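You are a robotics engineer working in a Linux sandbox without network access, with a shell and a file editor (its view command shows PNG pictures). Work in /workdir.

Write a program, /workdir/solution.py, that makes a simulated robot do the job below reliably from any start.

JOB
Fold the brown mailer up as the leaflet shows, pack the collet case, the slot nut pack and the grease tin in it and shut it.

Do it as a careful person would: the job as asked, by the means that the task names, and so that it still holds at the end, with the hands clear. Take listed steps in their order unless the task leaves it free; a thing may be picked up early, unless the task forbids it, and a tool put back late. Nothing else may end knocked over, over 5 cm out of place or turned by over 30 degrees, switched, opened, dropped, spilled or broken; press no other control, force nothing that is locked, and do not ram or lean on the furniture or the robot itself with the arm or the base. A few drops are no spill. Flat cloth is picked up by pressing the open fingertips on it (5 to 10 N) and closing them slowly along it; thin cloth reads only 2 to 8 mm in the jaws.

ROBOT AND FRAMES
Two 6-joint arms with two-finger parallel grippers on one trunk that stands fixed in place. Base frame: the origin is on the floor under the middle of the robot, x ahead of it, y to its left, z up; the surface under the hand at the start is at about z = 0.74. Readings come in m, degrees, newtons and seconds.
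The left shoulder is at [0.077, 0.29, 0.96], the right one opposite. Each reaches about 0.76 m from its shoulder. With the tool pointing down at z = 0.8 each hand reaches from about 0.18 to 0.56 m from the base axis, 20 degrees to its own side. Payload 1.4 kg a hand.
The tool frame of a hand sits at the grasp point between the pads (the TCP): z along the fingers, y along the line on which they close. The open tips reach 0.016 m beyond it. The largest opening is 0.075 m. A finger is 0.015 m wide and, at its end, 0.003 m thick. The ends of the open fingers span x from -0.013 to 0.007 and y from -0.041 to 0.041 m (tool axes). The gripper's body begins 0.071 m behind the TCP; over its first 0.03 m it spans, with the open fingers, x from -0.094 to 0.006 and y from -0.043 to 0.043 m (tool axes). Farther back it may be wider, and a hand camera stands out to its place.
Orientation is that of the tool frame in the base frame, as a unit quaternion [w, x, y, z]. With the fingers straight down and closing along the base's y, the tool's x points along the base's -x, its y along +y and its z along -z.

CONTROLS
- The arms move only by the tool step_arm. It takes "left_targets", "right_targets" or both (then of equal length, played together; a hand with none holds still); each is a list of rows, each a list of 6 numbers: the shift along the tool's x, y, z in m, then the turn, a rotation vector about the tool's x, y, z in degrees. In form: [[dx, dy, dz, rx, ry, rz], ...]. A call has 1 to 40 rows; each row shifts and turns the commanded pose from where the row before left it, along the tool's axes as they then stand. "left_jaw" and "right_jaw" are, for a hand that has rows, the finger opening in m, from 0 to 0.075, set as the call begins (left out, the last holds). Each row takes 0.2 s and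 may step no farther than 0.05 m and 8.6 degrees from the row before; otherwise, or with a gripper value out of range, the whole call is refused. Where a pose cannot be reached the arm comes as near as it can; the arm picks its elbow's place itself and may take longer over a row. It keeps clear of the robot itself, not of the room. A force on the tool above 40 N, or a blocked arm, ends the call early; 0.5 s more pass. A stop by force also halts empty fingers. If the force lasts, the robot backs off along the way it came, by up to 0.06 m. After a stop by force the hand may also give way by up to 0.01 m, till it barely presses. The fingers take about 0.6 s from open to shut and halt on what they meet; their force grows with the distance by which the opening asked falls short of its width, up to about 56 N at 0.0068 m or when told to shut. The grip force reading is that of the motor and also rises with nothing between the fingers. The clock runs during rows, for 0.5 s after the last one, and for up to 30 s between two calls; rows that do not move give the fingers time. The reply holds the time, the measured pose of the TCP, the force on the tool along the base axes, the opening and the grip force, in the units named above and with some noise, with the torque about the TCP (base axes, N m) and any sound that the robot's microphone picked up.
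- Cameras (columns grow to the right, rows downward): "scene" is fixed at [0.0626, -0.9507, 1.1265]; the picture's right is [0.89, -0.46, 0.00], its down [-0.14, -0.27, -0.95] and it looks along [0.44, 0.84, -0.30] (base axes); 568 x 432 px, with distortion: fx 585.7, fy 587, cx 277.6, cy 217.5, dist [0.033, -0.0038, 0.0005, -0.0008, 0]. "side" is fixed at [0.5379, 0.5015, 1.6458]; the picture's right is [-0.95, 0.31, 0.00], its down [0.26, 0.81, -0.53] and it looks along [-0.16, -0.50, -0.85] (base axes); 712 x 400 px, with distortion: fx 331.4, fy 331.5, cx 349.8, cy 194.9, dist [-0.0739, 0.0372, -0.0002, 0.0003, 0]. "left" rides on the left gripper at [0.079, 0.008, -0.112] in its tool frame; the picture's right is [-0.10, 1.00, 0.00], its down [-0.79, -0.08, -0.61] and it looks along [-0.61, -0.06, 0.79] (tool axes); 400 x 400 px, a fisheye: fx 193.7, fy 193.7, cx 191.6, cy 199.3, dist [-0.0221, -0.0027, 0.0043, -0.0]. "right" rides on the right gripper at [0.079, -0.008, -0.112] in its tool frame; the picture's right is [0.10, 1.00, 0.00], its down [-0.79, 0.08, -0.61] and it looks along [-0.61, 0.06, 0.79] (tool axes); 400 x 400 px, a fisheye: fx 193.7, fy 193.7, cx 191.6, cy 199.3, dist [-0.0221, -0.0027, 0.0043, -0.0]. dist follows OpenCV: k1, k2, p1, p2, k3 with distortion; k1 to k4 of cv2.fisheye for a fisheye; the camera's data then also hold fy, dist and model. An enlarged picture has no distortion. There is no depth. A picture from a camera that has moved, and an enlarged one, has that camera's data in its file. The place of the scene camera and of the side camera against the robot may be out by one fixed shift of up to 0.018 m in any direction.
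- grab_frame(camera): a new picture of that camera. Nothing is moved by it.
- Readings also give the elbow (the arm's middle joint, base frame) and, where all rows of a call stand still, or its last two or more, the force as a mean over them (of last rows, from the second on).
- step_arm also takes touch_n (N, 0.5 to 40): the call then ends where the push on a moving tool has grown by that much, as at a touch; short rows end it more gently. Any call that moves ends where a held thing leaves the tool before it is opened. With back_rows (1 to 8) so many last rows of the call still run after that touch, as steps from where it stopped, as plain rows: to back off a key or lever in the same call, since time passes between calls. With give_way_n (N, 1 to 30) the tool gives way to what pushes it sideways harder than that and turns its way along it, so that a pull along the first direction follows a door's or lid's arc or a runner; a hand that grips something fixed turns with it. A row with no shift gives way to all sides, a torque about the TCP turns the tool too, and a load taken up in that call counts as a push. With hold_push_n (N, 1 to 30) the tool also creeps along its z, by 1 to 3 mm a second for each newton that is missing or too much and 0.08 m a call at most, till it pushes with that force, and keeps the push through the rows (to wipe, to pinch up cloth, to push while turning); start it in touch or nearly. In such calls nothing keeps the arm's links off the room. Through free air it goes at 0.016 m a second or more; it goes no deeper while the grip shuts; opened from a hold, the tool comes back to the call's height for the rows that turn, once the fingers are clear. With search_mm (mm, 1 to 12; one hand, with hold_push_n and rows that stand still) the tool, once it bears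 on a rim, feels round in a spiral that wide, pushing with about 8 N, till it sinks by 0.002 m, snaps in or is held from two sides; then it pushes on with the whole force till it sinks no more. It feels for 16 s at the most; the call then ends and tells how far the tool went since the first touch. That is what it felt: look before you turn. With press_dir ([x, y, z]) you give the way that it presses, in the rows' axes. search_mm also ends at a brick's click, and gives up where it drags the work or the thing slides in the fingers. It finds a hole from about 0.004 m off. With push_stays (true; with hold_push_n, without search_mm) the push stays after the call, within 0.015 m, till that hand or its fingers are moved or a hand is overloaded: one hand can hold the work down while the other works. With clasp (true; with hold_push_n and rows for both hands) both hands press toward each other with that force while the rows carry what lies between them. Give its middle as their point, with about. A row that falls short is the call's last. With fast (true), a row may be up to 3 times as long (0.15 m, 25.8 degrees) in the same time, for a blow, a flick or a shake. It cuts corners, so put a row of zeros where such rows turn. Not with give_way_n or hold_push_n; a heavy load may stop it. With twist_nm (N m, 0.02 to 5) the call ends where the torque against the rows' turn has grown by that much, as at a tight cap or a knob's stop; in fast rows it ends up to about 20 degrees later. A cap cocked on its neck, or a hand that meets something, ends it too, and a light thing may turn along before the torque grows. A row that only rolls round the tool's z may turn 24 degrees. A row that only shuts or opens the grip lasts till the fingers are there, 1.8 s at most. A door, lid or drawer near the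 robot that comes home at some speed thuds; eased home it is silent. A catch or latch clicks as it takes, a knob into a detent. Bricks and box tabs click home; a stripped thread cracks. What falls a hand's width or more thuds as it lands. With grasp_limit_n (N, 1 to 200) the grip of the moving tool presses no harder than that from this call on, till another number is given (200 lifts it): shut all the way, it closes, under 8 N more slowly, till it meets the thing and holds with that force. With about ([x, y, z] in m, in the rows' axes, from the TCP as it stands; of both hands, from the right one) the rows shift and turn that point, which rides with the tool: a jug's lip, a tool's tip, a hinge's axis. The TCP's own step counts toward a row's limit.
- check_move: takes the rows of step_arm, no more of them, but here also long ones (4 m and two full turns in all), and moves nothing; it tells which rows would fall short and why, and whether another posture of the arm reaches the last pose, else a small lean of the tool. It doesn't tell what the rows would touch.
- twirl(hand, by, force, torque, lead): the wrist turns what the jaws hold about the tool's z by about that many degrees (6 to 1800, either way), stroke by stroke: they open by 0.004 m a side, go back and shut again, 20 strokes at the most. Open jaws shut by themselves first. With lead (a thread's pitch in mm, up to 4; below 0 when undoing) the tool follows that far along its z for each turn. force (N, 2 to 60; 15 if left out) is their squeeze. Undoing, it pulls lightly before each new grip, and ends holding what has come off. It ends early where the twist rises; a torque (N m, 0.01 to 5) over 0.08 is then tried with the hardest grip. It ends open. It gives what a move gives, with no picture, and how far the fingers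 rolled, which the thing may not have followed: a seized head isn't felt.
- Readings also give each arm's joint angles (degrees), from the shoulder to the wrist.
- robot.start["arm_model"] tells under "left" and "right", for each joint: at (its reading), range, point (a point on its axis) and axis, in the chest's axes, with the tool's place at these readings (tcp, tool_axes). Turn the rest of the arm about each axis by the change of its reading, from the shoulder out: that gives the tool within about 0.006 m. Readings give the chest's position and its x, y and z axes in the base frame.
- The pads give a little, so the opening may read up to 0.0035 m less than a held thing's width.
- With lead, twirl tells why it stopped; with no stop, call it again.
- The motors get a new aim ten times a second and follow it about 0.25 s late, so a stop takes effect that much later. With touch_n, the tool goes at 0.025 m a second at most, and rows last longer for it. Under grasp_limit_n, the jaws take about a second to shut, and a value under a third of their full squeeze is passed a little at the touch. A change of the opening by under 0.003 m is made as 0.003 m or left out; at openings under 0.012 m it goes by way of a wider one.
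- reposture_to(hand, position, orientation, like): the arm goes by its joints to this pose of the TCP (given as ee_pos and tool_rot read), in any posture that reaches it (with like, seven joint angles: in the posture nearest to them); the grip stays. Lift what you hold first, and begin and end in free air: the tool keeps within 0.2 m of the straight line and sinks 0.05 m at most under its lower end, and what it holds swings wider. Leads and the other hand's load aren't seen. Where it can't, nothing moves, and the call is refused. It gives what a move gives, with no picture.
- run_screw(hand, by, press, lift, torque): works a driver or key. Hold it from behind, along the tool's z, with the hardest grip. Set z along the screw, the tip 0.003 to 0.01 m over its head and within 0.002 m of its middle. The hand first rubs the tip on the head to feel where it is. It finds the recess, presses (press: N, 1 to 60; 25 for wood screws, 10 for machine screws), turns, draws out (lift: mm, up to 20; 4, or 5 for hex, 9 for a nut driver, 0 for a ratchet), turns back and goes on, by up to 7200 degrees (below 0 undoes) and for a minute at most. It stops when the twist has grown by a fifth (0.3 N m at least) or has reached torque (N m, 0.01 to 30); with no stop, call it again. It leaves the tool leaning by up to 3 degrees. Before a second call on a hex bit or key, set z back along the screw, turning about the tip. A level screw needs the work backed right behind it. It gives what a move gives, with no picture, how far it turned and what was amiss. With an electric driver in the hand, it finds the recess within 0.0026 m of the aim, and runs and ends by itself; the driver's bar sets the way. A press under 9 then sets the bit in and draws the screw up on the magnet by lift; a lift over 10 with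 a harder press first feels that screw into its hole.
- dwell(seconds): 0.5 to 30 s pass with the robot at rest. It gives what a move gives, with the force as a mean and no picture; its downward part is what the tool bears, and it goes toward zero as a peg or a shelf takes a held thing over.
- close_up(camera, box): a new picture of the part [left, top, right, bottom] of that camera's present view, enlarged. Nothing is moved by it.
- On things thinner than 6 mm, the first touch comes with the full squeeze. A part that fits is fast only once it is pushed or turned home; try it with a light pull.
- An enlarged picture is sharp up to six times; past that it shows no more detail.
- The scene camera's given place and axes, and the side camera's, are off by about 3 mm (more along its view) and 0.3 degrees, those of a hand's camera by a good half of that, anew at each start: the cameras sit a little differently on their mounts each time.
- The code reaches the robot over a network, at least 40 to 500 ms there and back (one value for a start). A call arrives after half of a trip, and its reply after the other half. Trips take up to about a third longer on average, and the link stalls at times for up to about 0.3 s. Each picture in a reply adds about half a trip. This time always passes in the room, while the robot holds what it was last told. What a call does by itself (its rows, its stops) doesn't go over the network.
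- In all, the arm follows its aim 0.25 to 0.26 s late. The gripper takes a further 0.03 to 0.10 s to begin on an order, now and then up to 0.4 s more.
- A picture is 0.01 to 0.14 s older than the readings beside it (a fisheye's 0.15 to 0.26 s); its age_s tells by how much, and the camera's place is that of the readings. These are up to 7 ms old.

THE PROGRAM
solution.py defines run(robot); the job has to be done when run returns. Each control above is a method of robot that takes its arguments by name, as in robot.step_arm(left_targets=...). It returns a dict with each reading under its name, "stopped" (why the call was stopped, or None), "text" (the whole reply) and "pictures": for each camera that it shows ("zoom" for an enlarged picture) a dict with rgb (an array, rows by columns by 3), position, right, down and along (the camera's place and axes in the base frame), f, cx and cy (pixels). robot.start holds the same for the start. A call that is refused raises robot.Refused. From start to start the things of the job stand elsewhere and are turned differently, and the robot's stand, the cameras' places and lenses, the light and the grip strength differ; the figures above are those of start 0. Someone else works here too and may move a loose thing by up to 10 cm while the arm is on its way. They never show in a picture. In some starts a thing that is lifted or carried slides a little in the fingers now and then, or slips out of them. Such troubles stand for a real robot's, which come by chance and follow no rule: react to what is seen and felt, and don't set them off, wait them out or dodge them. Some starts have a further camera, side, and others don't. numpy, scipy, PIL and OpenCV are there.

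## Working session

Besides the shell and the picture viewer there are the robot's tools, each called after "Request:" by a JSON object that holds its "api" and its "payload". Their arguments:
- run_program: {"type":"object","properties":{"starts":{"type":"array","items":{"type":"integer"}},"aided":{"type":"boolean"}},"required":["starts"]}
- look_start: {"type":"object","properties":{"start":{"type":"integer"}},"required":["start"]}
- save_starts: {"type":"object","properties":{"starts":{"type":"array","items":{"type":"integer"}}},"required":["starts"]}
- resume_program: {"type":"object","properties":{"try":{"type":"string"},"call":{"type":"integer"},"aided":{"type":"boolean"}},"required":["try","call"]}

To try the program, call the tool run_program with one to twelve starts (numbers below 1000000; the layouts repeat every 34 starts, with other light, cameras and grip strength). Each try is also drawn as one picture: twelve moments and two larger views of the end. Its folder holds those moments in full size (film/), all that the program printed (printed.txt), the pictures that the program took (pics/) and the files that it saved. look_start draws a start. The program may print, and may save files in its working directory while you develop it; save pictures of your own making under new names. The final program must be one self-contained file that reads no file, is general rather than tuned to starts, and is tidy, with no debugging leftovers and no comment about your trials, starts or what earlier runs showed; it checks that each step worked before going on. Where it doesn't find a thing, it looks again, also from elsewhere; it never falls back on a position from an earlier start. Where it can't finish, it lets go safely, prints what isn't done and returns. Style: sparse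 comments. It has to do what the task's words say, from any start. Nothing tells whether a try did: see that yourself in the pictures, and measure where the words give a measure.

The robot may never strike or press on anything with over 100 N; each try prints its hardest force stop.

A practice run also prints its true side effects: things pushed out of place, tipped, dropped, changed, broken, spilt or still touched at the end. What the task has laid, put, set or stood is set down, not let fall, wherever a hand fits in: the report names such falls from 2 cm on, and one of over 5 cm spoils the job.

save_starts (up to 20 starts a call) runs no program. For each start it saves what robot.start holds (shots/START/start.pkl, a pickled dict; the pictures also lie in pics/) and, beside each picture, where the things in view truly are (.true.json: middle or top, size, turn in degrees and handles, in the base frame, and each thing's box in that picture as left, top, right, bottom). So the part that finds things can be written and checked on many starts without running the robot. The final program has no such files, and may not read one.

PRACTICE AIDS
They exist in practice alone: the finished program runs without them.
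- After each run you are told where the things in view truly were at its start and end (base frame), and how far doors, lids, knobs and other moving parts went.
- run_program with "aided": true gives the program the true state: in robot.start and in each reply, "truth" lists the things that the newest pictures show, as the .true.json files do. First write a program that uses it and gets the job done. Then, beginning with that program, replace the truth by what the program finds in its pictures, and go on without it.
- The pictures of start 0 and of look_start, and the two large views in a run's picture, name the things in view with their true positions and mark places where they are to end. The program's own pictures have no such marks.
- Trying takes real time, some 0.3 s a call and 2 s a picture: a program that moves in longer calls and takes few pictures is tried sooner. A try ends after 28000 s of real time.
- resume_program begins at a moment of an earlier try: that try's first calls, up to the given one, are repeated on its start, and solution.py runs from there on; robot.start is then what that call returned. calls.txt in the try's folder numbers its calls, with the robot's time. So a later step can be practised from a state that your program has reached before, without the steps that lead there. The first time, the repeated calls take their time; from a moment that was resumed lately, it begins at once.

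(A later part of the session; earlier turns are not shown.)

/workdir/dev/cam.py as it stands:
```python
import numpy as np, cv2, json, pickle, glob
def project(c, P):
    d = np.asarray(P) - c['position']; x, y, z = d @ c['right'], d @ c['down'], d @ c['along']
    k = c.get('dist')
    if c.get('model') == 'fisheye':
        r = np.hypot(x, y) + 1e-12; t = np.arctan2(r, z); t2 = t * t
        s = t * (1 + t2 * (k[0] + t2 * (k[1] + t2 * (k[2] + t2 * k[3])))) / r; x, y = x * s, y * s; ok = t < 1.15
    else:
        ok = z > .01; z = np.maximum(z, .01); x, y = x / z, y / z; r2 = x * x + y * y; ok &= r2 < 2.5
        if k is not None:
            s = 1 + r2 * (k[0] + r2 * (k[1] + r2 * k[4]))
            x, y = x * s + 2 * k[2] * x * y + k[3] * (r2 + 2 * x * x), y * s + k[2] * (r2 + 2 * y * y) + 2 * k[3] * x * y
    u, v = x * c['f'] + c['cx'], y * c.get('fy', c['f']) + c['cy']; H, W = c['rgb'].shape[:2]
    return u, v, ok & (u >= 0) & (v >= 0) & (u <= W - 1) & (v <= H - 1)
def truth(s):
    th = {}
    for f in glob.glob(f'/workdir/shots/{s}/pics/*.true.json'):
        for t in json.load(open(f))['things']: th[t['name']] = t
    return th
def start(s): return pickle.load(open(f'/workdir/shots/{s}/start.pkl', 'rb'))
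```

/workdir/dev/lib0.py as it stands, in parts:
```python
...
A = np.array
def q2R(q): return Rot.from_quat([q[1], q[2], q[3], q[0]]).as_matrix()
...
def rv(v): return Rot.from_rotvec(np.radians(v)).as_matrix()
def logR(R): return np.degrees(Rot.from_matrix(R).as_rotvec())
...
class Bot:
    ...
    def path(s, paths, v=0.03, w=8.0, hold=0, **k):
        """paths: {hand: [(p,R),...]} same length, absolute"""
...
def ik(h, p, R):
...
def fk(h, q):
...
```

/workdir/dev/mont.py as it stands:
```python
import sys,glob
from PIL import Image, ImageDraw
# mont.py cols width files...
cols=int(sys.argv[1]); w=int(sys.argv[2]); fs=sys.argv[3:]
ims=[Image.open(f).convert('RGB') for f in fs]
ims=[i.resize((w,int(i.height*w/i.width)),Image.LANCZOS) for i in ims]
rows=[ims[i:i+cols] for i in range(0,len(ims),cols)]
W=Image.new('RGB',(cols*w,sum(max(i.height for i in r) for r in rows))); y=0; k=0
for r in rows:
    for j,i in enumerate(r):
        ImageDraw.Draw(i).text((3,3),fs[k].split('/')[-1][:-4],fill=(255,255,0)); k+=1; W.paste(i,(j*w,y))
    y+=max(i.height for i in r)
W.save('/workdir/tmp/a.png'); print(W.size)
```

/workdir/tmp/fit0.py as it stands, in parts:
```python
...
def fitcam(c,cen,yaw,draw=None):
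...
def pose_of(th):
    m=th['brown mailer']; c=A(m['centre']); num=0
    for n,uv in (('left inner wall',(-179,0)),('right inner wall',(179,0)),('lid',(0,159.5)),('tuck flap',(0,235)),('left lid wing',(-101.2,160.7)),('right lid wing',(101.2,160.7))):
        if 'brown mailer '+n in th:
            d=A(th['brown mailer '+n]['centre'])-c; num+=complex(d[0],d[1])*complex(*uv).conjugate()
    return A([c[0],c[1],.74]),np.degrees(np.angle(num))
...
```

Request:
{"api": "run_program", "payload": {"starts": [9], "aided": true}}

```text
start 9: the program ran to its end; ended at 312 s after 186 calls; force stops 0; side effects: none; picture: runs/016_start9/film.png
truly, at the start (base frame, m): brown mailer middle [0.358, 0.008, 0.741], turned -91.0 degrees; collet case middle [0.331, -0.247, 0.75], turned 106.0 degrees; brown mailer inside top [0.362, 0.008, 0.743], turned -91.0 degrees; slot nut pack middle [0.457, -0.354, 0.751], turned -76.0 degrees; grease tin middle [0.347, 0.286, 0.749], turned -118.0 degrees; brown mailer right inner wall middle [0.354, -0.171, 0.741], turned to 0.0 degrees (shut 90.0, open 0.0); brown mailer right wall top middle [0.354, -0.142, 0.741], turned to 0.0 degrees (shut 90.0, open 0.0); brown mailer left front ear middle [0.281, 0.123, 0.741], turned to -0.0 degrees (shut 90.0, open 0.0); brown mailer left outer wall middle [0.361, 0.128, 0.741], turned to -0.0 degrees (shut 90.0, open 0.0); brown mailer left wall top middle [0.361, 0.158, 0.741], turned to 0.0 degrees (shut 90.0, open 0.0); brown mailer right outer wall middle [0.355, -0.112, 0.741], turned to -0.0 degrees (shut 90.0, open 0.0); brown mailer left inner wall middle [0.362, 0.187, 0.741], turned to 0.0 degrees (shut 90.0, open 0.0); brown mailer front wall middle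 [0.278, 0.01, 0.741], turned to 0.0 degrees (shut 90.0, open 0.0); brown mailer right front ear middle [0.276, -0.104, 0.741], turned to -0.0 degrees (shut 90.0, open 0.0); brown mailer right back ear middle [0.434, -0.107, 0.741], turned to 0.0 degrees (shut 90.0, open 0.0); brown mailer left back ear middle [0.44, 0.12, 0.741], turned to 0.0 degrees (shut 90.0, open 0.0)
truly, at the end (base frame, m): brown mailer middle [0.358, 0.008, 0.741], turned -91.0 degrees; collet case middle [0.331, -0.247, 0.75], turned 106.0 degrees; brown mailer inside top [0.362, 0.008, 0.743], turned -91.0 degrees; slot nut pack middle [0.457, -0.354, 0.751], turned -76.0 degrees; grease tin middle [0.347, 0.286, 0.749], turned -118.0 degrees; brown mailer left inner wall middle [0.362, 0.187, 0.741], turned to 0.0 degrees (shut 90.0, open 0.0); brown mailer right inner wall middle [0.354, -0.171, 0.741], turned to 0.0 degrees (shut 90.0, open 0.0); brown mailer left wall top middle [0.361, 0.158, 0.741], turned to 0.0 degrees (shut 90.0, open 0.0); brown mailer right wall top middle [0.354, -0.142, 0.741], turned to 0.0 degrees (shut 90.0, open 0.0); brown mailer left front ear middle [0.281, 0.123, 0.741], turned to -0.0 degrees (shut 90.0, open 0.0); brown mailer left outer wall middle [0.361, 0.128, 0.741], turned to -0.0 degrees (shut 90.0, open 0.0); brown mailer right outer wall middle [0.355, -0.112, 0.741], turned to -0.0 degrees (shut 90.0, open 0.0); brown mailer right front ear middle [0.276, -0.104, 0.741], turned to -0.0 degrees (shut 90.0, open 0.0); brown mailer left back ear middle [0.44, 0.12, 0.741], turned to 0.0 degrees (shut 90.0, open 0.0); brown mailer right back ear middle [0.434, -0.107, 0.741], turned to 0.0 degrees (shut 90.0, open 0.0); leaflet middle [0.633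, -0.409, 0.873], turned -88.0 degrees
truly, parts that move: brown mailer right inner wall turns from 90 (shut) to 0 (open) degrees: 0 at the start, 0 to 0 on the way, 0 at the end; brown mailer right wall top turns from 90 (shut) to 0 (open) degrees: 0 at the start, 0 to 0 on the way, 0 at the end; brown mailer left front ear turns from 90 (shut) to 0 (open) degrees: -0 at the start, -0 to -0 on the way, -0 at the end; brown mailer left outer wall turns from 90 (shut) to 0 (open) degrees: -0 at the start, -0 to -0 on the way, -0 at the end; brown mailer left wall top turns from 90 (shut) to 0 (open) degrees: 0 at the start, 0 to 0 on the way, 0 at the end; brown mailer right outer wall turns from 90 (shut) to 0 (open) degrees: -0 at the start, -0 to -0 on the way, -0 at the end; brown mailer left inner wall turns from 90 (shut) to 0 (open) degrees: 0 at the start, 0 to 0 on the way, 0 at the end; brown mailer front wall turns from 90 (shut) to 0 (open) degrees: 0 at the start, 0 to 0 on the way, 0 at the end
[0.358, 0.008, 0.741] y-91.0 t0
```

```bash
cd /workdir; cat > tmp/cal1.py <<'EOF'
import sys; sys.path.insert(0,'/workdir/tmp')
from fit0 import *
V=pickle.load(open('runs/016_start9/views.pkl','rb'))
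cen,yaw=pose_of(truth(9)); print(cen,yaw)
print(V[0]['g'].keys()); print({k:v for k,v in V[0]['pic'].items() if k!='rgb'})
res=[];dr=[]
for v in V:
    h=v['h']; c=v['pic']; x,n,n2,r=fitcam(c,cen,yaw,dr)
    tip=A(v['last'][h+'_ee_pos']); et=x[:3]+(rv(x[3:])-np.eye(3))@(tip-c['position'])*1000
    q=A(v['last'][h+'_joint angles'])
    print(h[0],q[[0,1,3,4,5,6]].round(0),'tcp',et.round(1),'deg',x[3:].round(1),n,n2,round(r,2))
    res.append((x,n,n2))
pickle.dump(res,open('tmp/cal1.pkl','wb'))
W=np.vstack([np.hstack([cv2.resize(d,(260,260)) for d in dr[i:i+6]]) for i in range(0,24,6)]); cv2.imwrite('tmp/a.png',W[...,::-1])
EOF
python3 tmp/cal1.py
```

```text
[0.358 0.008 0.74 ] -91.28013955960492
dict_keys(['stopped', 'taken'])
{'position': array([0.2647, 0.1833, 0.9321]), 'right': array([ 0.5719,  0.5131, -0.64  ]), 'down': array([ 0.7999, -0.1756,  0.574 ]), 'along': array([ 0.182 , -0.8402, -0.5108]), 'f': 193.7, 'cx': 191.6, 'cy': 199.3, 'fy': 193.7, 'dist': array([-0.0221, -0.0027,  0.0043, -0.    ]), 'model': 'fisheye', 'age_s': 0.165}
l [ 28.  28. 107.  48.  49. -12.] tcp [-0.4  2.  -3.1] deg [2.3 0.4 1.1] 142 153 0.17
l [ 52.  51.  61.  60. 104.  57.] tcp [ 2.9  4.2 -3.8] deg [ 1.  -0.8  1.9] 155 175 0.19
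l [ 48.  48.  59.  80.  82. -27.] tcp [ 1.1  0.8 -3.9] deg [ 1.9 -1.   1.6] 155 165 0.15
l [ 66.  27.  98.  24. 128.  17.] tcp [ 0.2  4.9 -4.1] deg [ 0.2 -0.8  1.6] 133 144 0.14
l [45. 26. 94. 58. 89. 23.] tcp [ 0.6  1.9 -3.5] deg [ 1.7 -0.9  1.7] 109 118 0.1
l [ 35.  53.  60.  76.  94. -58.] tcp [-1.1  0.2 -1.6] deg [ 1.4 -1.1  1.4] 98 110 0.15
l [ 37.  55.  61.  72. 100. -18.] tcp [ 1.3  2.1 -1.6] deg [ 1.4 -1.   1.8] 107 120 0.19
l [ 30.  25. 105.  50.  46. -17.] tcp [-0.9  1.8 -4.5] deg [2.4 0.5 1.1] 120 130 0.19
l [ 58.  45.  90.  58. 128.   4.] tcp [ 2.7  2.2 -1.9] deg [ 0.4 -2.1  1.4] 96 108 0.21
l [34. 46. 74. 57. 90. 25.] tcp [-0.3  2.1 -2.9] deg [ 1.6 -0.3  1.5] 141 155 0.15
l [ 52.  18. 136. -17.  97. -36.] tcp [-0.4  6.6 -3.8] deg [0.4 0.2 2. ] 117 125 0.1
l [ 59.  47.  76.  57. 119. -12.] tcp [ 1.8  3.7 -2.5] deg [ 0.5 -1.5  1.7] 137 146 0.16
l [45. 53. 58. 75. 88. 53.] tcp [ 1.5  2.4 -4.8] deg [ 1.8 -1.1  1.4] 97 110 0.15
l [ 54.  32. 102.  21. 132. -38.] tcp [-0.8  4.4 -3.6] deg [-0.1 -1.   1.5] 118 133 0.15
l [ 36.  42. 102.  16.  63.  86.] tcp [ 0.7  3.9 -5.9] deg [1.7 0.7 1.5] 105 115 0.22
l [ 42.  42.  87.  37. 110.  47.] tcp [ 1.   4.5 -2.6] deg [ 0.7 -0.6  1.9] 108 121 0.14
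l [ 54.  22. 102.  31. 107.  17.] tcp [ 0.7  4.8 -4.2] deg [ 0.7 -0.5  2. ] 149 156 0.13
l [ 49.  45.  76.  65.  97. -27.] tcp [ 0.1  1.3 -2.1] deg [ 1.2 -1.4  1.5] 106 117 0.19
l [ 16.  26. 115.  35.  72.  72.] tcp [ 0.1  2.3 -2.9] deg [1.3 0.6 1.4] 123 130 0.11
l [ 47.  29.  98.  40. 103. 100.] tcp [ 2.1  4.8 -2.9] deg [ 1.  -0.5  1.9] 125 143 0.17
l [37. 39. 80. 66. 87. -4.] tcp [ 1.2  1.1 -2.3] deg [ 1.6 -1.   1.6] 106 119 0.14
l [ 54.  16. 134.  -2. 119.  -3.] tcp [-0.3  5.4 -2.5] deg [ 0.1 -0.7  1.9] 141 155 0.14
l [38. 54. 64. 56. 85. 72.] tcp [ 1.1  3.2 -4.1] deg [ 1.6 -0.3  1.6] 119 130 0.16
l [39. 48. 59. 76. 89. 65.] tcp [ 3.3  3.3 -4.7] deg [ 1.5 -0.6  1.9] 152 170 0.16
l [ 44.  37. 116.   1. 130. -27.] tcp [-1.7  2.9 -1.5] deg [ 0.1 -0.9  1.3] 128 136 0.14
l [40. 57. 59. 67. 85. 82.] tcp [ 1.6  3.5 -5.3] deg [ 1.8 -0.3  1.4] 96 109 0.18
l [ 53.  44.  87.  31. 100.  84.] tcp [ 2.8  6.2 -5.2] deg [ 1.  -0.3  1.9] 120 129 0.22
l [35. 73. 27. 79. 84. 34.] tcp [ 1.3  1.5 -3.3] deg [ 1.7 -0.4  1.6] 105 123 0.18
l [ 44.  21. 150. -36.  89.  84.] tcp [ 2.6  5.8 -3.8] deg [0.6 0.6 1.9] 125 138 0.17
l [ 21.  16. 116.  19.  76.  79.] tcp [-0.5  2.7 -3.4] deg [0.5 0.8 1.7] 142 156 0.15
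l [42. 38. 80. 49. 83.  3.] tcp [ 0.9  4.1 -3.5] deg [ 1.5 -0.1  2.1] 122 132 0.14
l [ 41.  21. 118.  16.  48. -39.] tcp [-1.5  2.6 -6.1] deg [2.2 0.6 1.7] 81 82 0.12
l [ 31.  26. 116.  40.  92.  52.] tcp [ 1.5  1.8 -1.2] deg [ 1.2 -0.6  1.6] 110 121 0.18
l [ 54.  34.  82.  50.  88. -30.] tcp [ 0.8  4.4 -4.4] deg [ 1.5 -0.7  2.2] 116 128 0.12
l [36. 52. 61. 59. 97. 45.] tcp [-0.3  1.6 -2.5] deg [ 1.  -0.3  1.6] 114 132 0.16
l [36. 51. 73. 52. 83. 29.] tcp [-0.1  2.7 -3.6] deg [ 1.7 -0.2  1.7] 102 116 0.16
l [39. 56. 48. 74. 83. 21.] tcp [ 2.1  3.3 -3.6] deg [ 1.8 -0.4  2. ] 146 161 0.14
l [ 38.  37.  79.  52. 121.  29.] tcp [-1.8  0.8 -2.1] deg [ 0.5 -0.8  1.3] 112 121 0.13
l [41. 58. 56. 59. 82. 32.] tcp [ 2.7  5.1 -3.8] deg [ 1.7 -0.2  2. ] 110 122 0.17
l [36. 46. 78. 34. 88. 27.] tcp [-1.6  2.4 -3.7] deg [1.  0.4 1.8] 108 122 0.16
l [ 13.  23. 109.  47.  50.  24.] tcp [-0.1  1.  -4.3] deg [1.7 1.  1.2] 118 130 0.12
l [ 44.  36.  98.  50.  70. -71.] tcp [ 0.2  6.8 -3.2] deg [ 1.8 -0.6  1.9] 57 62 0.13
l [ 36.  42.  87.  55.  88. -82.] tcp [-1.   3.  -1.2] deg [ 1.1 -0.7  1.5] 116 129 0.18
l [32. 58. 56. 60. 57. 19.] tcp [-0.6  1.5 -5.6] deg [2.3 0.6 1.3] 113 125 0.14
l [48. 48. 71. 60. 77. 13.] tcp [ 2.4  4.3 -5.1] deg [ 2.1 -0.5  1.9] 109 121 0.15
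r [ 56.  51.  67.  42. 104.  -2.] tcp [ 2.4 -1.5 -3.5] deg [-3.1 -1.6  2.8] 112 119 0.11
r [41. 57. 60. 69. 92. 76.] tcp [ 0.9  0.8 -4.8] deg [-1.4 -0.8  4.1] 114 128 0.12
r [30. 42. 83. 49. 86. 62.] tcp [-0.2  0.6 -3.7] deg [-2.  -0.9  3.6] 128 145 0.15
r [ 47.  24. 120.  10.  82. 108.] tcp [ 1.3 -1.1 -6.3] deg [-2.3 -2.6  2.9] 98 112 0.24
r [ 66.  39.  84.  48. 124. -21.] tcp [ 2.5 -0.1 -1.4] deg [-3.6 -1.1  2.7] 138 147 0.12
r [ 55.   6. 145. -15.  89. -47.] tcp [ 2.2 -1.9 -2.9] deg [-3.1 -3.   2.1] 114 117 0.07
r [37. 42. 67. 70. 89. 40.] tcp [ 1.1  1.7 -3.3] deg [-1.7 -1.   3.9] 145 162 0.16
r [34. 58. 58. 68. 89. 47.] tcp [ 0.3  1.5 -2.9] deg [-1.5 -0.7  4. ] 120 135 0.21
r [ 56.  26. 102.  29. 128.  34.] tcp [ 0.8 -0.8 -2. ] deg [-3.7 -0.7  2.4] 141 157 0.13
r [ 51.  57.  57.  60. 110.  50.] tcp [ 0.2  0.6 -3. ] deg [-2.7 -0.7  3.6] 132 145 0.14
r [ 28.  31.  89.  49.  80. -84.] tcp [-0.1  1.6 -2.1] deg [-2.2 -1.5  3.6] 167 179 0.12
r [ 46.  27. 110.  -4.  83. -20.] tcp [ 1.  -1.3 -4.4] deg [-3.2 -2.7  1.6] 102 104 0.11
r [36. 40. 86. 45. 92. 41.] tcp [-0.4  0.7 -2.7] deg [-2.3 -1.   3.7] 139 154 0.14
r [ 30.  14. 113.  52.  82.  76.] tcp [ 0.8  0.9 -4.2] deg [-1.5 -1.4  3.9] 135 147 0.13
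r [35. 61. 53. 71. 65. -0.] tcp [ 2.1 -1.3 -5. ] deg [-0.7 -2.1  3.6] 104 116 0.18
r [50. 49. 74. 37. 92. 41.] tcp [ 0.7 -1.7 -6.1] deg [-2.6 -1.8  3.2] 104 118 0.15
r [39. 37. 88. 16. 76. -9.] tcp [-1.8  1.1 -5.9] deg [-3.  -2.5  2. ] 103 109 0.12
r [ 32.  51.  67.  58.  78. -46.] tcp [-0.1  1.2 -1.9] deg [-1.6 -1.5  3.9] 118 129 0.15
r [ 43.  45.  65.  67.  73. -13.] tcp [ 2.6 -1.2 -4.9] deg [-1.4 -1.9  3.6] 123 131 0.14
r [ 44.  27. 127. -15.  78. -59.] tcp [ 0.3 -1.1 -2.5] deg [-2.9 -2.9  1.9] 92 94 0.08
r [ 41.  33. 100.  49.  94. -54.] tcp [ 2.3  1.3 -0.3] deg [-1.5 -1.   4.1] 105 119 0.12
r [ 46.  16. 143. -18.  87. -69.] tcp [ 2.5 -3.5 -1.3] deg [-3.1 -2.6  2. ] 143 152 0.12
r [43. 46. 76. 36. 98. 58.] tcp [-1.3  0.9 -3.7] deg [-2.9 -1.4  3.2] 106 116 0.11
r [ 68.  32.  95.  30. 110. -44.] tcp [ 1.9 -0.7 -4.4] deg [-3.3 -2.5  2.4] 92 99 0.12
r [ 46.  41.  73.  76.  84. -67.] tcp [ 3.3  1.9 -1.9] deg [-0.9 -1.5  4.1] 107 124 0.14
r [ 40.  38.  81.  41.  86. -50.] tcp [-1.   1.  -2.9] deg [-2.6 -1.7  3.5] 117 127 0.13
r [ 36.  38.  76.  56.  95. -32.] tcp [-0.6  1.5 -2. ] deg [-2.2 -0.8  3.8] 129 142 0.09
r [ 40.   1. 125.  44. 102.  92.] tcp [ 1.5  0.1 -2.7] deg [-2.3 -0.8  3.3] 140 149 0.12
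r [ 62.  51.  58.  67. 112. -33.] tcp [ 2.9  0.4 -2. ] deg [-2.8 -1.1  3.2] 152 163 0.15
r [ 36.  45.  67.  71.  86. -38.] tcp [ 2.1  0.4 -2.4] deg [-1.5 -1.2  3.9] 134 148 0.16
r [ 64.  51.  57.  80. 115.  20.] tcp [ 3.4  1.9 -2.7] deg [-2.2 -0.6  3.5] 142 152 0.14
r [47. 43. 94.  8. 92. 57.] tcp [-1.4 -0.6 -5.9] deg [-3.1 -2.3  2.6] 95 111 0.13
r [ 53.  30.  94.  34.  86. 101.] tcp [ 1.7 -1.4 -7.2] deg [-2.2 -2.5  3.1] 113 127 0.13
r [ 43.  52.  53.  77.  89. -64.] tcp [ 0.4  1.9 -2.5] deg [-1.7 -1.1  4. ] 164 176 0.13
r [42. 28. 96. 46. 82. 31.] tcp [ 1.  -0.6 -4.6] deg [-2.  -1.9  3.4] 142 151 0.17
r [ 22.  41.  73.  79.  54. -93.] tcp [ 1.7  1.7 -4.1] deg [-0.4 -2.6  3.7] 138 151 0.13
r [ 46.  12. 135. -14. 100.  99.] tcp [ 0.1 -0.7 -4.5] deg [-3.5 -2.1  1.8] 138 148 0.14
r [ 34.  58.  57.  62.  64. -72.] tcp [ 2.5 -1.  -3.4] deg [-1.4 -2.2  3.4] 104 110 0.11
r [ 41.  18. 107.  52.  93.  39.] tcp [ 2.  -0.8 -3.6] deg [-1.7 -1.1  3.6] 141 151 0.15
r [ 34.   6. 144.  -4.  74.  26.] tcp [-0.5 -0.9 -4.1] deg [-2.6 -2.6  2.4] 136 146 0.17
r [42. 33. 86. 61. 87. 10.] tcp [ 2.6 -0.1 -2.4] deg [-1.5 -1.3  3.6] 120 133 0.16
r [ 47.  37. 103.  -2.  94.  38.] tcp [ 0.7 -2.  -4.6] deg [-3.3 -2.3  1.8] 102 116 0.15
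r [46. 35. 99. 44. 99. 58.] tcp [ 1.1 -0.3 -2.8] deg [-1.9 -0.9  3.9] 123 133 0.24
r [ 32.  34. 107.  35.  69.  50.] tcp [-0.2 -0.9 -4.8] deg [-1.3 -2.1  3.5] 79 88 0.15
r [45. 39. 69. 70. 90. 61.] tcp [ 1.5  0.7 -4.6] deg [-1.7 -1.2  3.7] 140 151 0.16
```

```bash
cd /workdir; cat > tmp/cal2.py <<'EOF'
import sys; sys.path.insert(0,'/workdir/tmp')
from fit0 import *
V=pickle.load(open('runs/016_start9/views.pkl','rb')); res=pickle.load(open('tmp/cal1.pkl','rb'))
print(V[0]['last'])
def grav(h,q):
    p,R,pts,ax=fk(h,q)
    ms=[((pts[1]+pts[2])/2,1.5,1),((pts[2]+pts[3])/2,1.0,2),(pts[4],.4,3),(pts[4]+R[:,2]*.03,.4,4),(p-R[:,2]*.09-R[:,0]*.03,.6,5)]
    tau=np.zeros(6)
    for c,m,j in ms: tau[:j+1]+=np.cross(ax[:j+1],c-pts[:j+1])@[0,0,-9.8*m]
    return tau
for h in ('left','right'):
    rows={k:[] for k in ('off','cam','sag','back','base','dir')}; Y=[]; prev=None
    for v,(x,n,n2) in zip(V,res):
        if v['h']!=h: continue
        c=v['pic']; tip=A(v['last'][h+'_ee_pos']); R=q2R(v['last'][h+'_tool_rot']); q=ik(h,tip,R); _,_,pts,ax=fk(h,q)
        et=x[:3]+(rv(x[3:])-np.eye(3))@(tip-c['position'])*1000
        J=np.r_[np.cross(ax,tip-pts).T*1000*np.pi/180,ax.T]
        sk=lambda a:np.cross(np.eye(3),a)
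        C=np.block([[R,-sk(tip-c['position'])@R*17.45],[np.zeros((3,3)),R]])
        Bs=np.block([[np.eye(3),-sk(tip-A([.358,.008,.74]))*17.45],[np.zeros((3,3)),np.eye(3)]])
        tau=grav(h,q); qc=ik(h,*v['cmd'])
        rows['off'].append(J); rows['cam'].append(C); rows['sag'].append(J*tau); rows['back'].append(J*np.tanh(tau/.05)); rows['base'].append(Bs)
        rows['dir'].append(J*(np.sign(q-prev) if prev is not None else 0)); prev=q
        Y.append(np.r_[et,x[3:]])
    w=A([1,1,1,4,4,4.]); Y=A(Y)
    for use in (['cam'],['base'],['cam','base'],['off'],['off','cam'],['off','cam','sag'],['off','cam','dir'],['off','cam','dir','sag'],['off','cam','dir','sag','back'],['off','cam','dir','sag','base']):
        M=np.concatenate([A(rows[k]) for k in use],2); Mw=(M*w[:,None]).reshape(-1,M.shape[2]); y=(Y*w).ravel()
        x=np.linalg.solve(Mw.T@Mw+np.eye(Mw.shape[1])*.3,Mw.T@y); r=Y-M@x
        print(h,use,'rms',np.sqrt((r**2).mean(0)).round(2))
        if len(use)>=4:
            for i,k in enumerate(use): print('     ',k,x[6*i:6*i+6].round(2))
EOF
python3 tmp/cal2.py
```

```text
{'stopped': None, 't': 4.0, 'left_ee_pos': [0.2838, 0.0693, 0.8574], 'left_tool_rot': [-0.075, 0.31, 0.884, -0.341], 'left_wrist_force': [0.8, 1.3, 0.1], 'left_mean force': [0.14, -0.14, 0.18], 'left_moment': [0.05, -0.05, 0.0], 'left_width': 0.075, 'left_gripper_force': 0.0, 'left_joint angles': [27.5, 28.5, 0.0, 106.7, 48.5, 49.3, -12.5], 'left_elbow': [0.1891, 0.233, 1.192], 'right_ee_pos': [0.3016, -0.3314, 0.9775], 'right_tool_rot': [0.004, 0.003, 1.0, -0.001], 'right_wrist_force': [0.8, 0.2, 0.1], 'right_mean force': [0.61, -0.08, 0.17], 'right_moment': [0.02, -0.02, 0.01], 'right_width': 0.075, 'right_gripper_force': 0.1, 'right_joint angles': [-6.3, 2.9, 0.0, 102.2, 74.5, 90.0, -6.0],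 'right_elbow': [0.093, -0.304, 1.2241], "left joints allow a turn about the tool's z of": [110.0, -140.0], 'chest position': [0.0, -0.0001, 0.96], 'chest axes': [[1.0, 0.0, 0.0], [0.0, 1.0, 0.0], [0.0, 0.0, 1.0]]}
left ['cam'] rms [2.33 3.   1.54 0.79 0.65 0.29]
left ['base'] rms [1.51 2.31 0.9  0.64 0.67 0.31]
left ['cam', 'base'] rms [1.3  1.57 0.9  0.18 0.23 0.24]
left ['off'] rms [1.01 1.54 0.98 0.24 0.19 0.23]
left ['off', 'cam'] rms [0.98 1.4  0.96 0.22 0.17 0.23]
left ['off', 'cam', 'sag'] rms [0.8  1.25 0.89 0.19 0.13 0.22]
left ['off', 'cam', 'dir'] rms [0.73 0.84 0.85 0.2  0.16 0.2 ]
left ['off', 'cam', 'dir', 'sag'] rms [0.44 0.75 0.84 0.19 0.13 0.2 ]
      off [ 0.05  0.15 -0.19 -0.29  1.38  1.59]
      cam [-0.66 -0.64 -0.61 -0.19  0.01 -0.1 ]
      dir [-0.17 -0.02  0.01 -0.02 -0.06 -0.04]
      sag [ 0.    0.01  0.16  0.39  0.32 -0.7 ]
left ['off', 'cam', 'dir', 'sag', 'back'] rms [0.43 0.74 0.84 0.18 0.13 0.2 ]
      off [ 0.05  0.08 -0.07 -0.3   1.38  1.59]
      cam [-0.65 -0.64 -0.64 -0.18  0.03 -0.1 ]
      dir [-0.17 -0.02  0.01 -0.02 -0.06 -0.04]
      sag [0.   0.   0.15 0.31 0.07 0.1 ]
      back [ 0.    0.08 -0.07  0.04  0.07 -0.09]
left ['off', 'cam', 'dir', 'sag', 'base'] rms [0.43 0.54 0.41 0.09 0.08 0.08]
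      off [-0.32 -0.04  0.26  0.05  0.8   1.66]
      cam [-0.95 -0.6  -0.97 -0.17  0.04 -0.29]
      dir [-0.17 -0.02 -0.   -0.04 -0.07 -0.03]
      sag [ 0.    0.05  0.08  0.35  0.59 -0.6 ]
      base [ 2.3  -2.09  1.21  0.07 -0.94 -0.52]
right ['cam'] rms [1.63 1.83 1.59 1.21 1.01 0.43]
right ['base'] rms [3.42 2.32 2.18 0.82 0.71 0.79]
right ['cam', 'base'] rms [1.47 1.13 1.48 0.2  0.28 0.42]
right ['off'] rms [1.79 1.93 1.51 0.34 0.21 0.2 ]
right ['off', 'cam'] rms [1.32 1.41 1.21 0.27 0.18 0.22]
right ['off', 'cam', 'sag'] rms [1.21 1.22 1.06 0.2  0.19 0.21]
right ['off', 'cam', 'dir'] rms [0.95 0.98 1.04 0.26 0.19 0.22]
right ['off', 'cam', 'dir', 'sag'] rms [0.87 0.83 1.01 0.2  0.19 0.21]
      off [ 0.6   0.67 -0.98 -0.19  1.95 -2.05]
      cam [-0.3  -0.29 -0.58  0.02  0.13 -1.36]
      dir [-0.15 -0.05  0.01  0.02 -0.11 -0.02]
      sag [ 0.    0.    0.14  0.44 -0.38 -0.73]
right ['off', 'cam', 'dir', 'sag', 'back'] rms [0.87 0.81 1.02 0.2  0.19 0.21]
      off [ 0.6   0.35 -0.46 -0.2   1.95 -2.04]
      cam [-0.29 -0.29 -0.58  0.02  0.14 -1.36]
      dir [-0.15 -0.04  0.02  0.03 -0.11 -0.03]
      sag [ 0.   -0.    0.13  0.35 -0.48  0.24]
      back [ 0.    0.35 -0.46  0.08  0.02 -0.1 ]
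right ['off', 'cam', 'dir', 'sag', 'base'] rms [0.61 0.53 0.42 0.11 0.1  0.11]
      off [ 0.2   0.11  0.05 -0.34  1.33 -2.18]
      cam [-0.09 -0.41 -0.83 -0.03  0.13 -1.25]
      dir [-0.14 -0.05 -0.02 -0.02 -0.1  -0.03]
      sag [ 0.    0.03  0.09  0.33  0.06 -0.24]
      base [ 2.81  2.91  1.17 -0.3  -0.73  0.18]
```

```bash
cd /workdir; cat > tmp/cal3.py <<'EOF'
import sys; sys.path.insert(0,'/workdir/tmp')
from fit0 import *
V=pickle.load(open('runs/016_start9/views.pkl','rb'))
for h in ('left','right'):
    prev=None; D=[];S=[];Q=[]
    for v in V:
        if v['h']!=h: continue
        tip=A(v['last'][h+'_ee_pos']); R=q2R(v['last'][h+'_tool_rot']); q=ik(h,tip,R); qc=ik(h,*v['cmd'])
        if prev is not None:
            p0,R0_=prev; d=logR(R0_.T@v['cmd'][1]); qe=ik(h,p0+(v['cmd'][0]-p0)*.9,R0_@rv(d*.9))
            D.append(q-qc); S.append(qc-qe); Q.append(np.r_[(tip-v['cmd'][0])*1000,np.abs(q-A(v['last'][h+'_joint angles'])[[0,1,3,4,5,6]]).max()])
        prev=v['cmd']
    D=A(D);S=A(S);Q=A(Q)
    print(h,'pos err rms',np.sqrt((Q**2).mean(0)),'mean',Q.mean(0))
    for j in range(6):
        for nm,m in (('+',S[:,j]>.3),('-',S[:,j]<-.3)):
            print('  J',j+1,nm,m.sum(),'mean %.2f sd %.2f'%(D[m,j].mean(),D[m,j].std()),end='   ')
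        print()
EOF
python3 tmp/cal3.py
```

```text
left pos err rms [2.0333 1.7747 5.4531 0.1287] mean [-0.4169 -0.5367 -1.8728  0.1194]
  J 1 + 16 mean -0.22 sd 0.12     J 1 - 17 mean 0.29 sd 0.07   
  J 2 + 19 mean -0.58 sd 0.26     J 2 - 19 mean 1.21 sd 0.35   
  J 3 + 22 mean -0.75 sd 0.27     J 3 - 19 mean 0.17 sd 0.47   
  J 4 + 20 mean -0.30 sd 0.35     J 4 - 20 mean 0.76 sd 0.24   
  J 5 + 23 mean -0.59 sd 0.24     J 5 - 19 mean 0.47 sd 0.14   
  J 6 + 18 mean -0.47 sd 0.10     J 6 - 23 mean 0.59 sd 0.17   
right pos err rms [2.0556 1.623  5.5579 0.1142] mean [-0.9809 -0.2245 -1.9215  0.1064]
  J 1 + 18 mean -0.21 sd 0.14     J 1 - 24 mean 0.17 sd 0.12   
  J 2 + 23 mean -0.51 sd 0.59     J 2 - 16 mean 1.04 sd 0.19   
  J 3 + 21 mean -0.38 sd 0.25     J 3 - 21 mean 0.54 sd 0.46   
  J 4 + 24 mean -0.28 sd 0.30     J 4 - 18 mean 0.60 sd 0.28   
  J 5 + 20 mean -0.69 sd 0.22     J 5 - 20 mean 0.29 sd 0.20   
  J 6 + 24 mean -0.40 sd 0.18     J 6 - 20 mean 0.46 sd 0.18   
```

```bash
cd /workdir; ls runs/004_start0/pics runs/003_start0/pics | head -40; python3 - <<'EOF'
from PIL import Image
im=Image.open('/workdir/tmp/b.png'); print(im.size)
EOF
```

```text
runs/003_start0/pics:
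000_left.json
000_left.png
000_right.json
000_right.png
000_scene.json
000_scene.png
000_side.json
000_side.png
001_zoom.json
001_zoom.png
002_zoom.json
002_zoom.png
003_zoom.json
003_zoom.png
004_zoom.json
004_zoom.png
005_zoom.json
005_zoom.png
006_zoom.json
006_zoom.png
007_zoom.json
007_zoom.png

runs/004_start0/pics:
000_left.json
000_left.png
000_right.json
000_right.png
000_scene.json
000_scene.png
000_side.json
000_side.png
002_zoom.json
002_zoom.png
005_zoom.json
005_zoom.png
007_zoom.json
007_zoom.png
010_zoom.json
(992, 1328)
```

View /workdir/runs/016_start9/film.png

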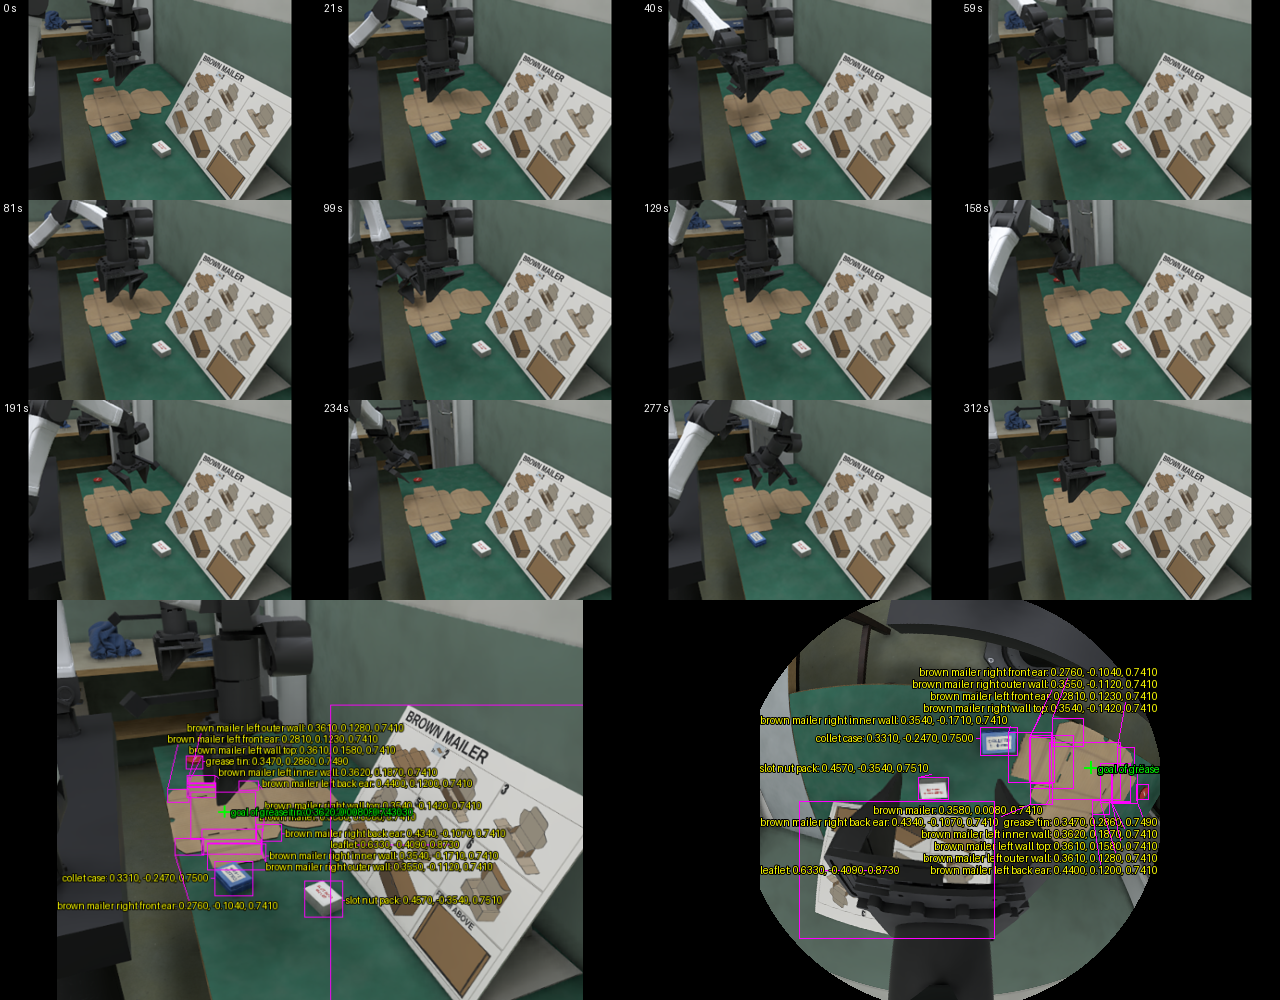

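```bash
cd /workdir; cat dev/e1.py; ls runs/004_start0/pics/*zoom.png; python3 dev/mont.py 3 500 runs/004_start0/pics/*zoom.png
```

```text
def run(robot):
    b = Bot(robot); h = 'right'
    P = A([0.36, -0.42, 0.90])
    c = robot.start['pictures']['scene']; d = P - c['position']; az = np.degrees(np.arctan2(d[1], d[0]))
    print(az)
    for yaw, jaw in ((az - 90, 0.075), (az, 0.075), (az, 0.0), (az - 45, 0.0), (az - 180+30, 0.04)):
        r = b.go(h, P, Rz(yaw) @ DOWN, jaw=jaw, hold=3); b.show(h); print(r['right_joint angles'])
        b.zoom('scene', P + [0, 0, 0.07], 0.11)
    print(r['text'])
    b.call('grab_frame', camera='right')
    b.go(h, [0.33, -0.28, 0.85], DOWN, jaw=0); b.show(h)
    r = b.go(h, [0.33, -0.28, 0.73], DOWN, touch_n=4, v=0.005); b.show(h); print(r['text'])
    r = b.call('step_arm', right_targets=[[0, 0, 0, 0, 0, 0]] * 3); b.show(h)
    for i in range(6):
        b.go(h, b.cmd[h][0] - [0, 0, .003], hold=3); b.show(h)
    b.zoom('scene', b.pose(h)[0], 0.05)
    for i in range(6):
        b.go(h, b.cmd[h][0] + [0, 0, .005], hold=3); b.show(h)
runs/004_start0/pics/002_zoom.png
runs/004_start0/pics/005_zoom.png
runs/004_start0/pics/007_zoom.png
runs/004_start0/pics/010_zoom.png
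runs/004_start0/pics/013_zoom.png
runs/004_start0/pics/027_zoom.png
(1500, 764)
```

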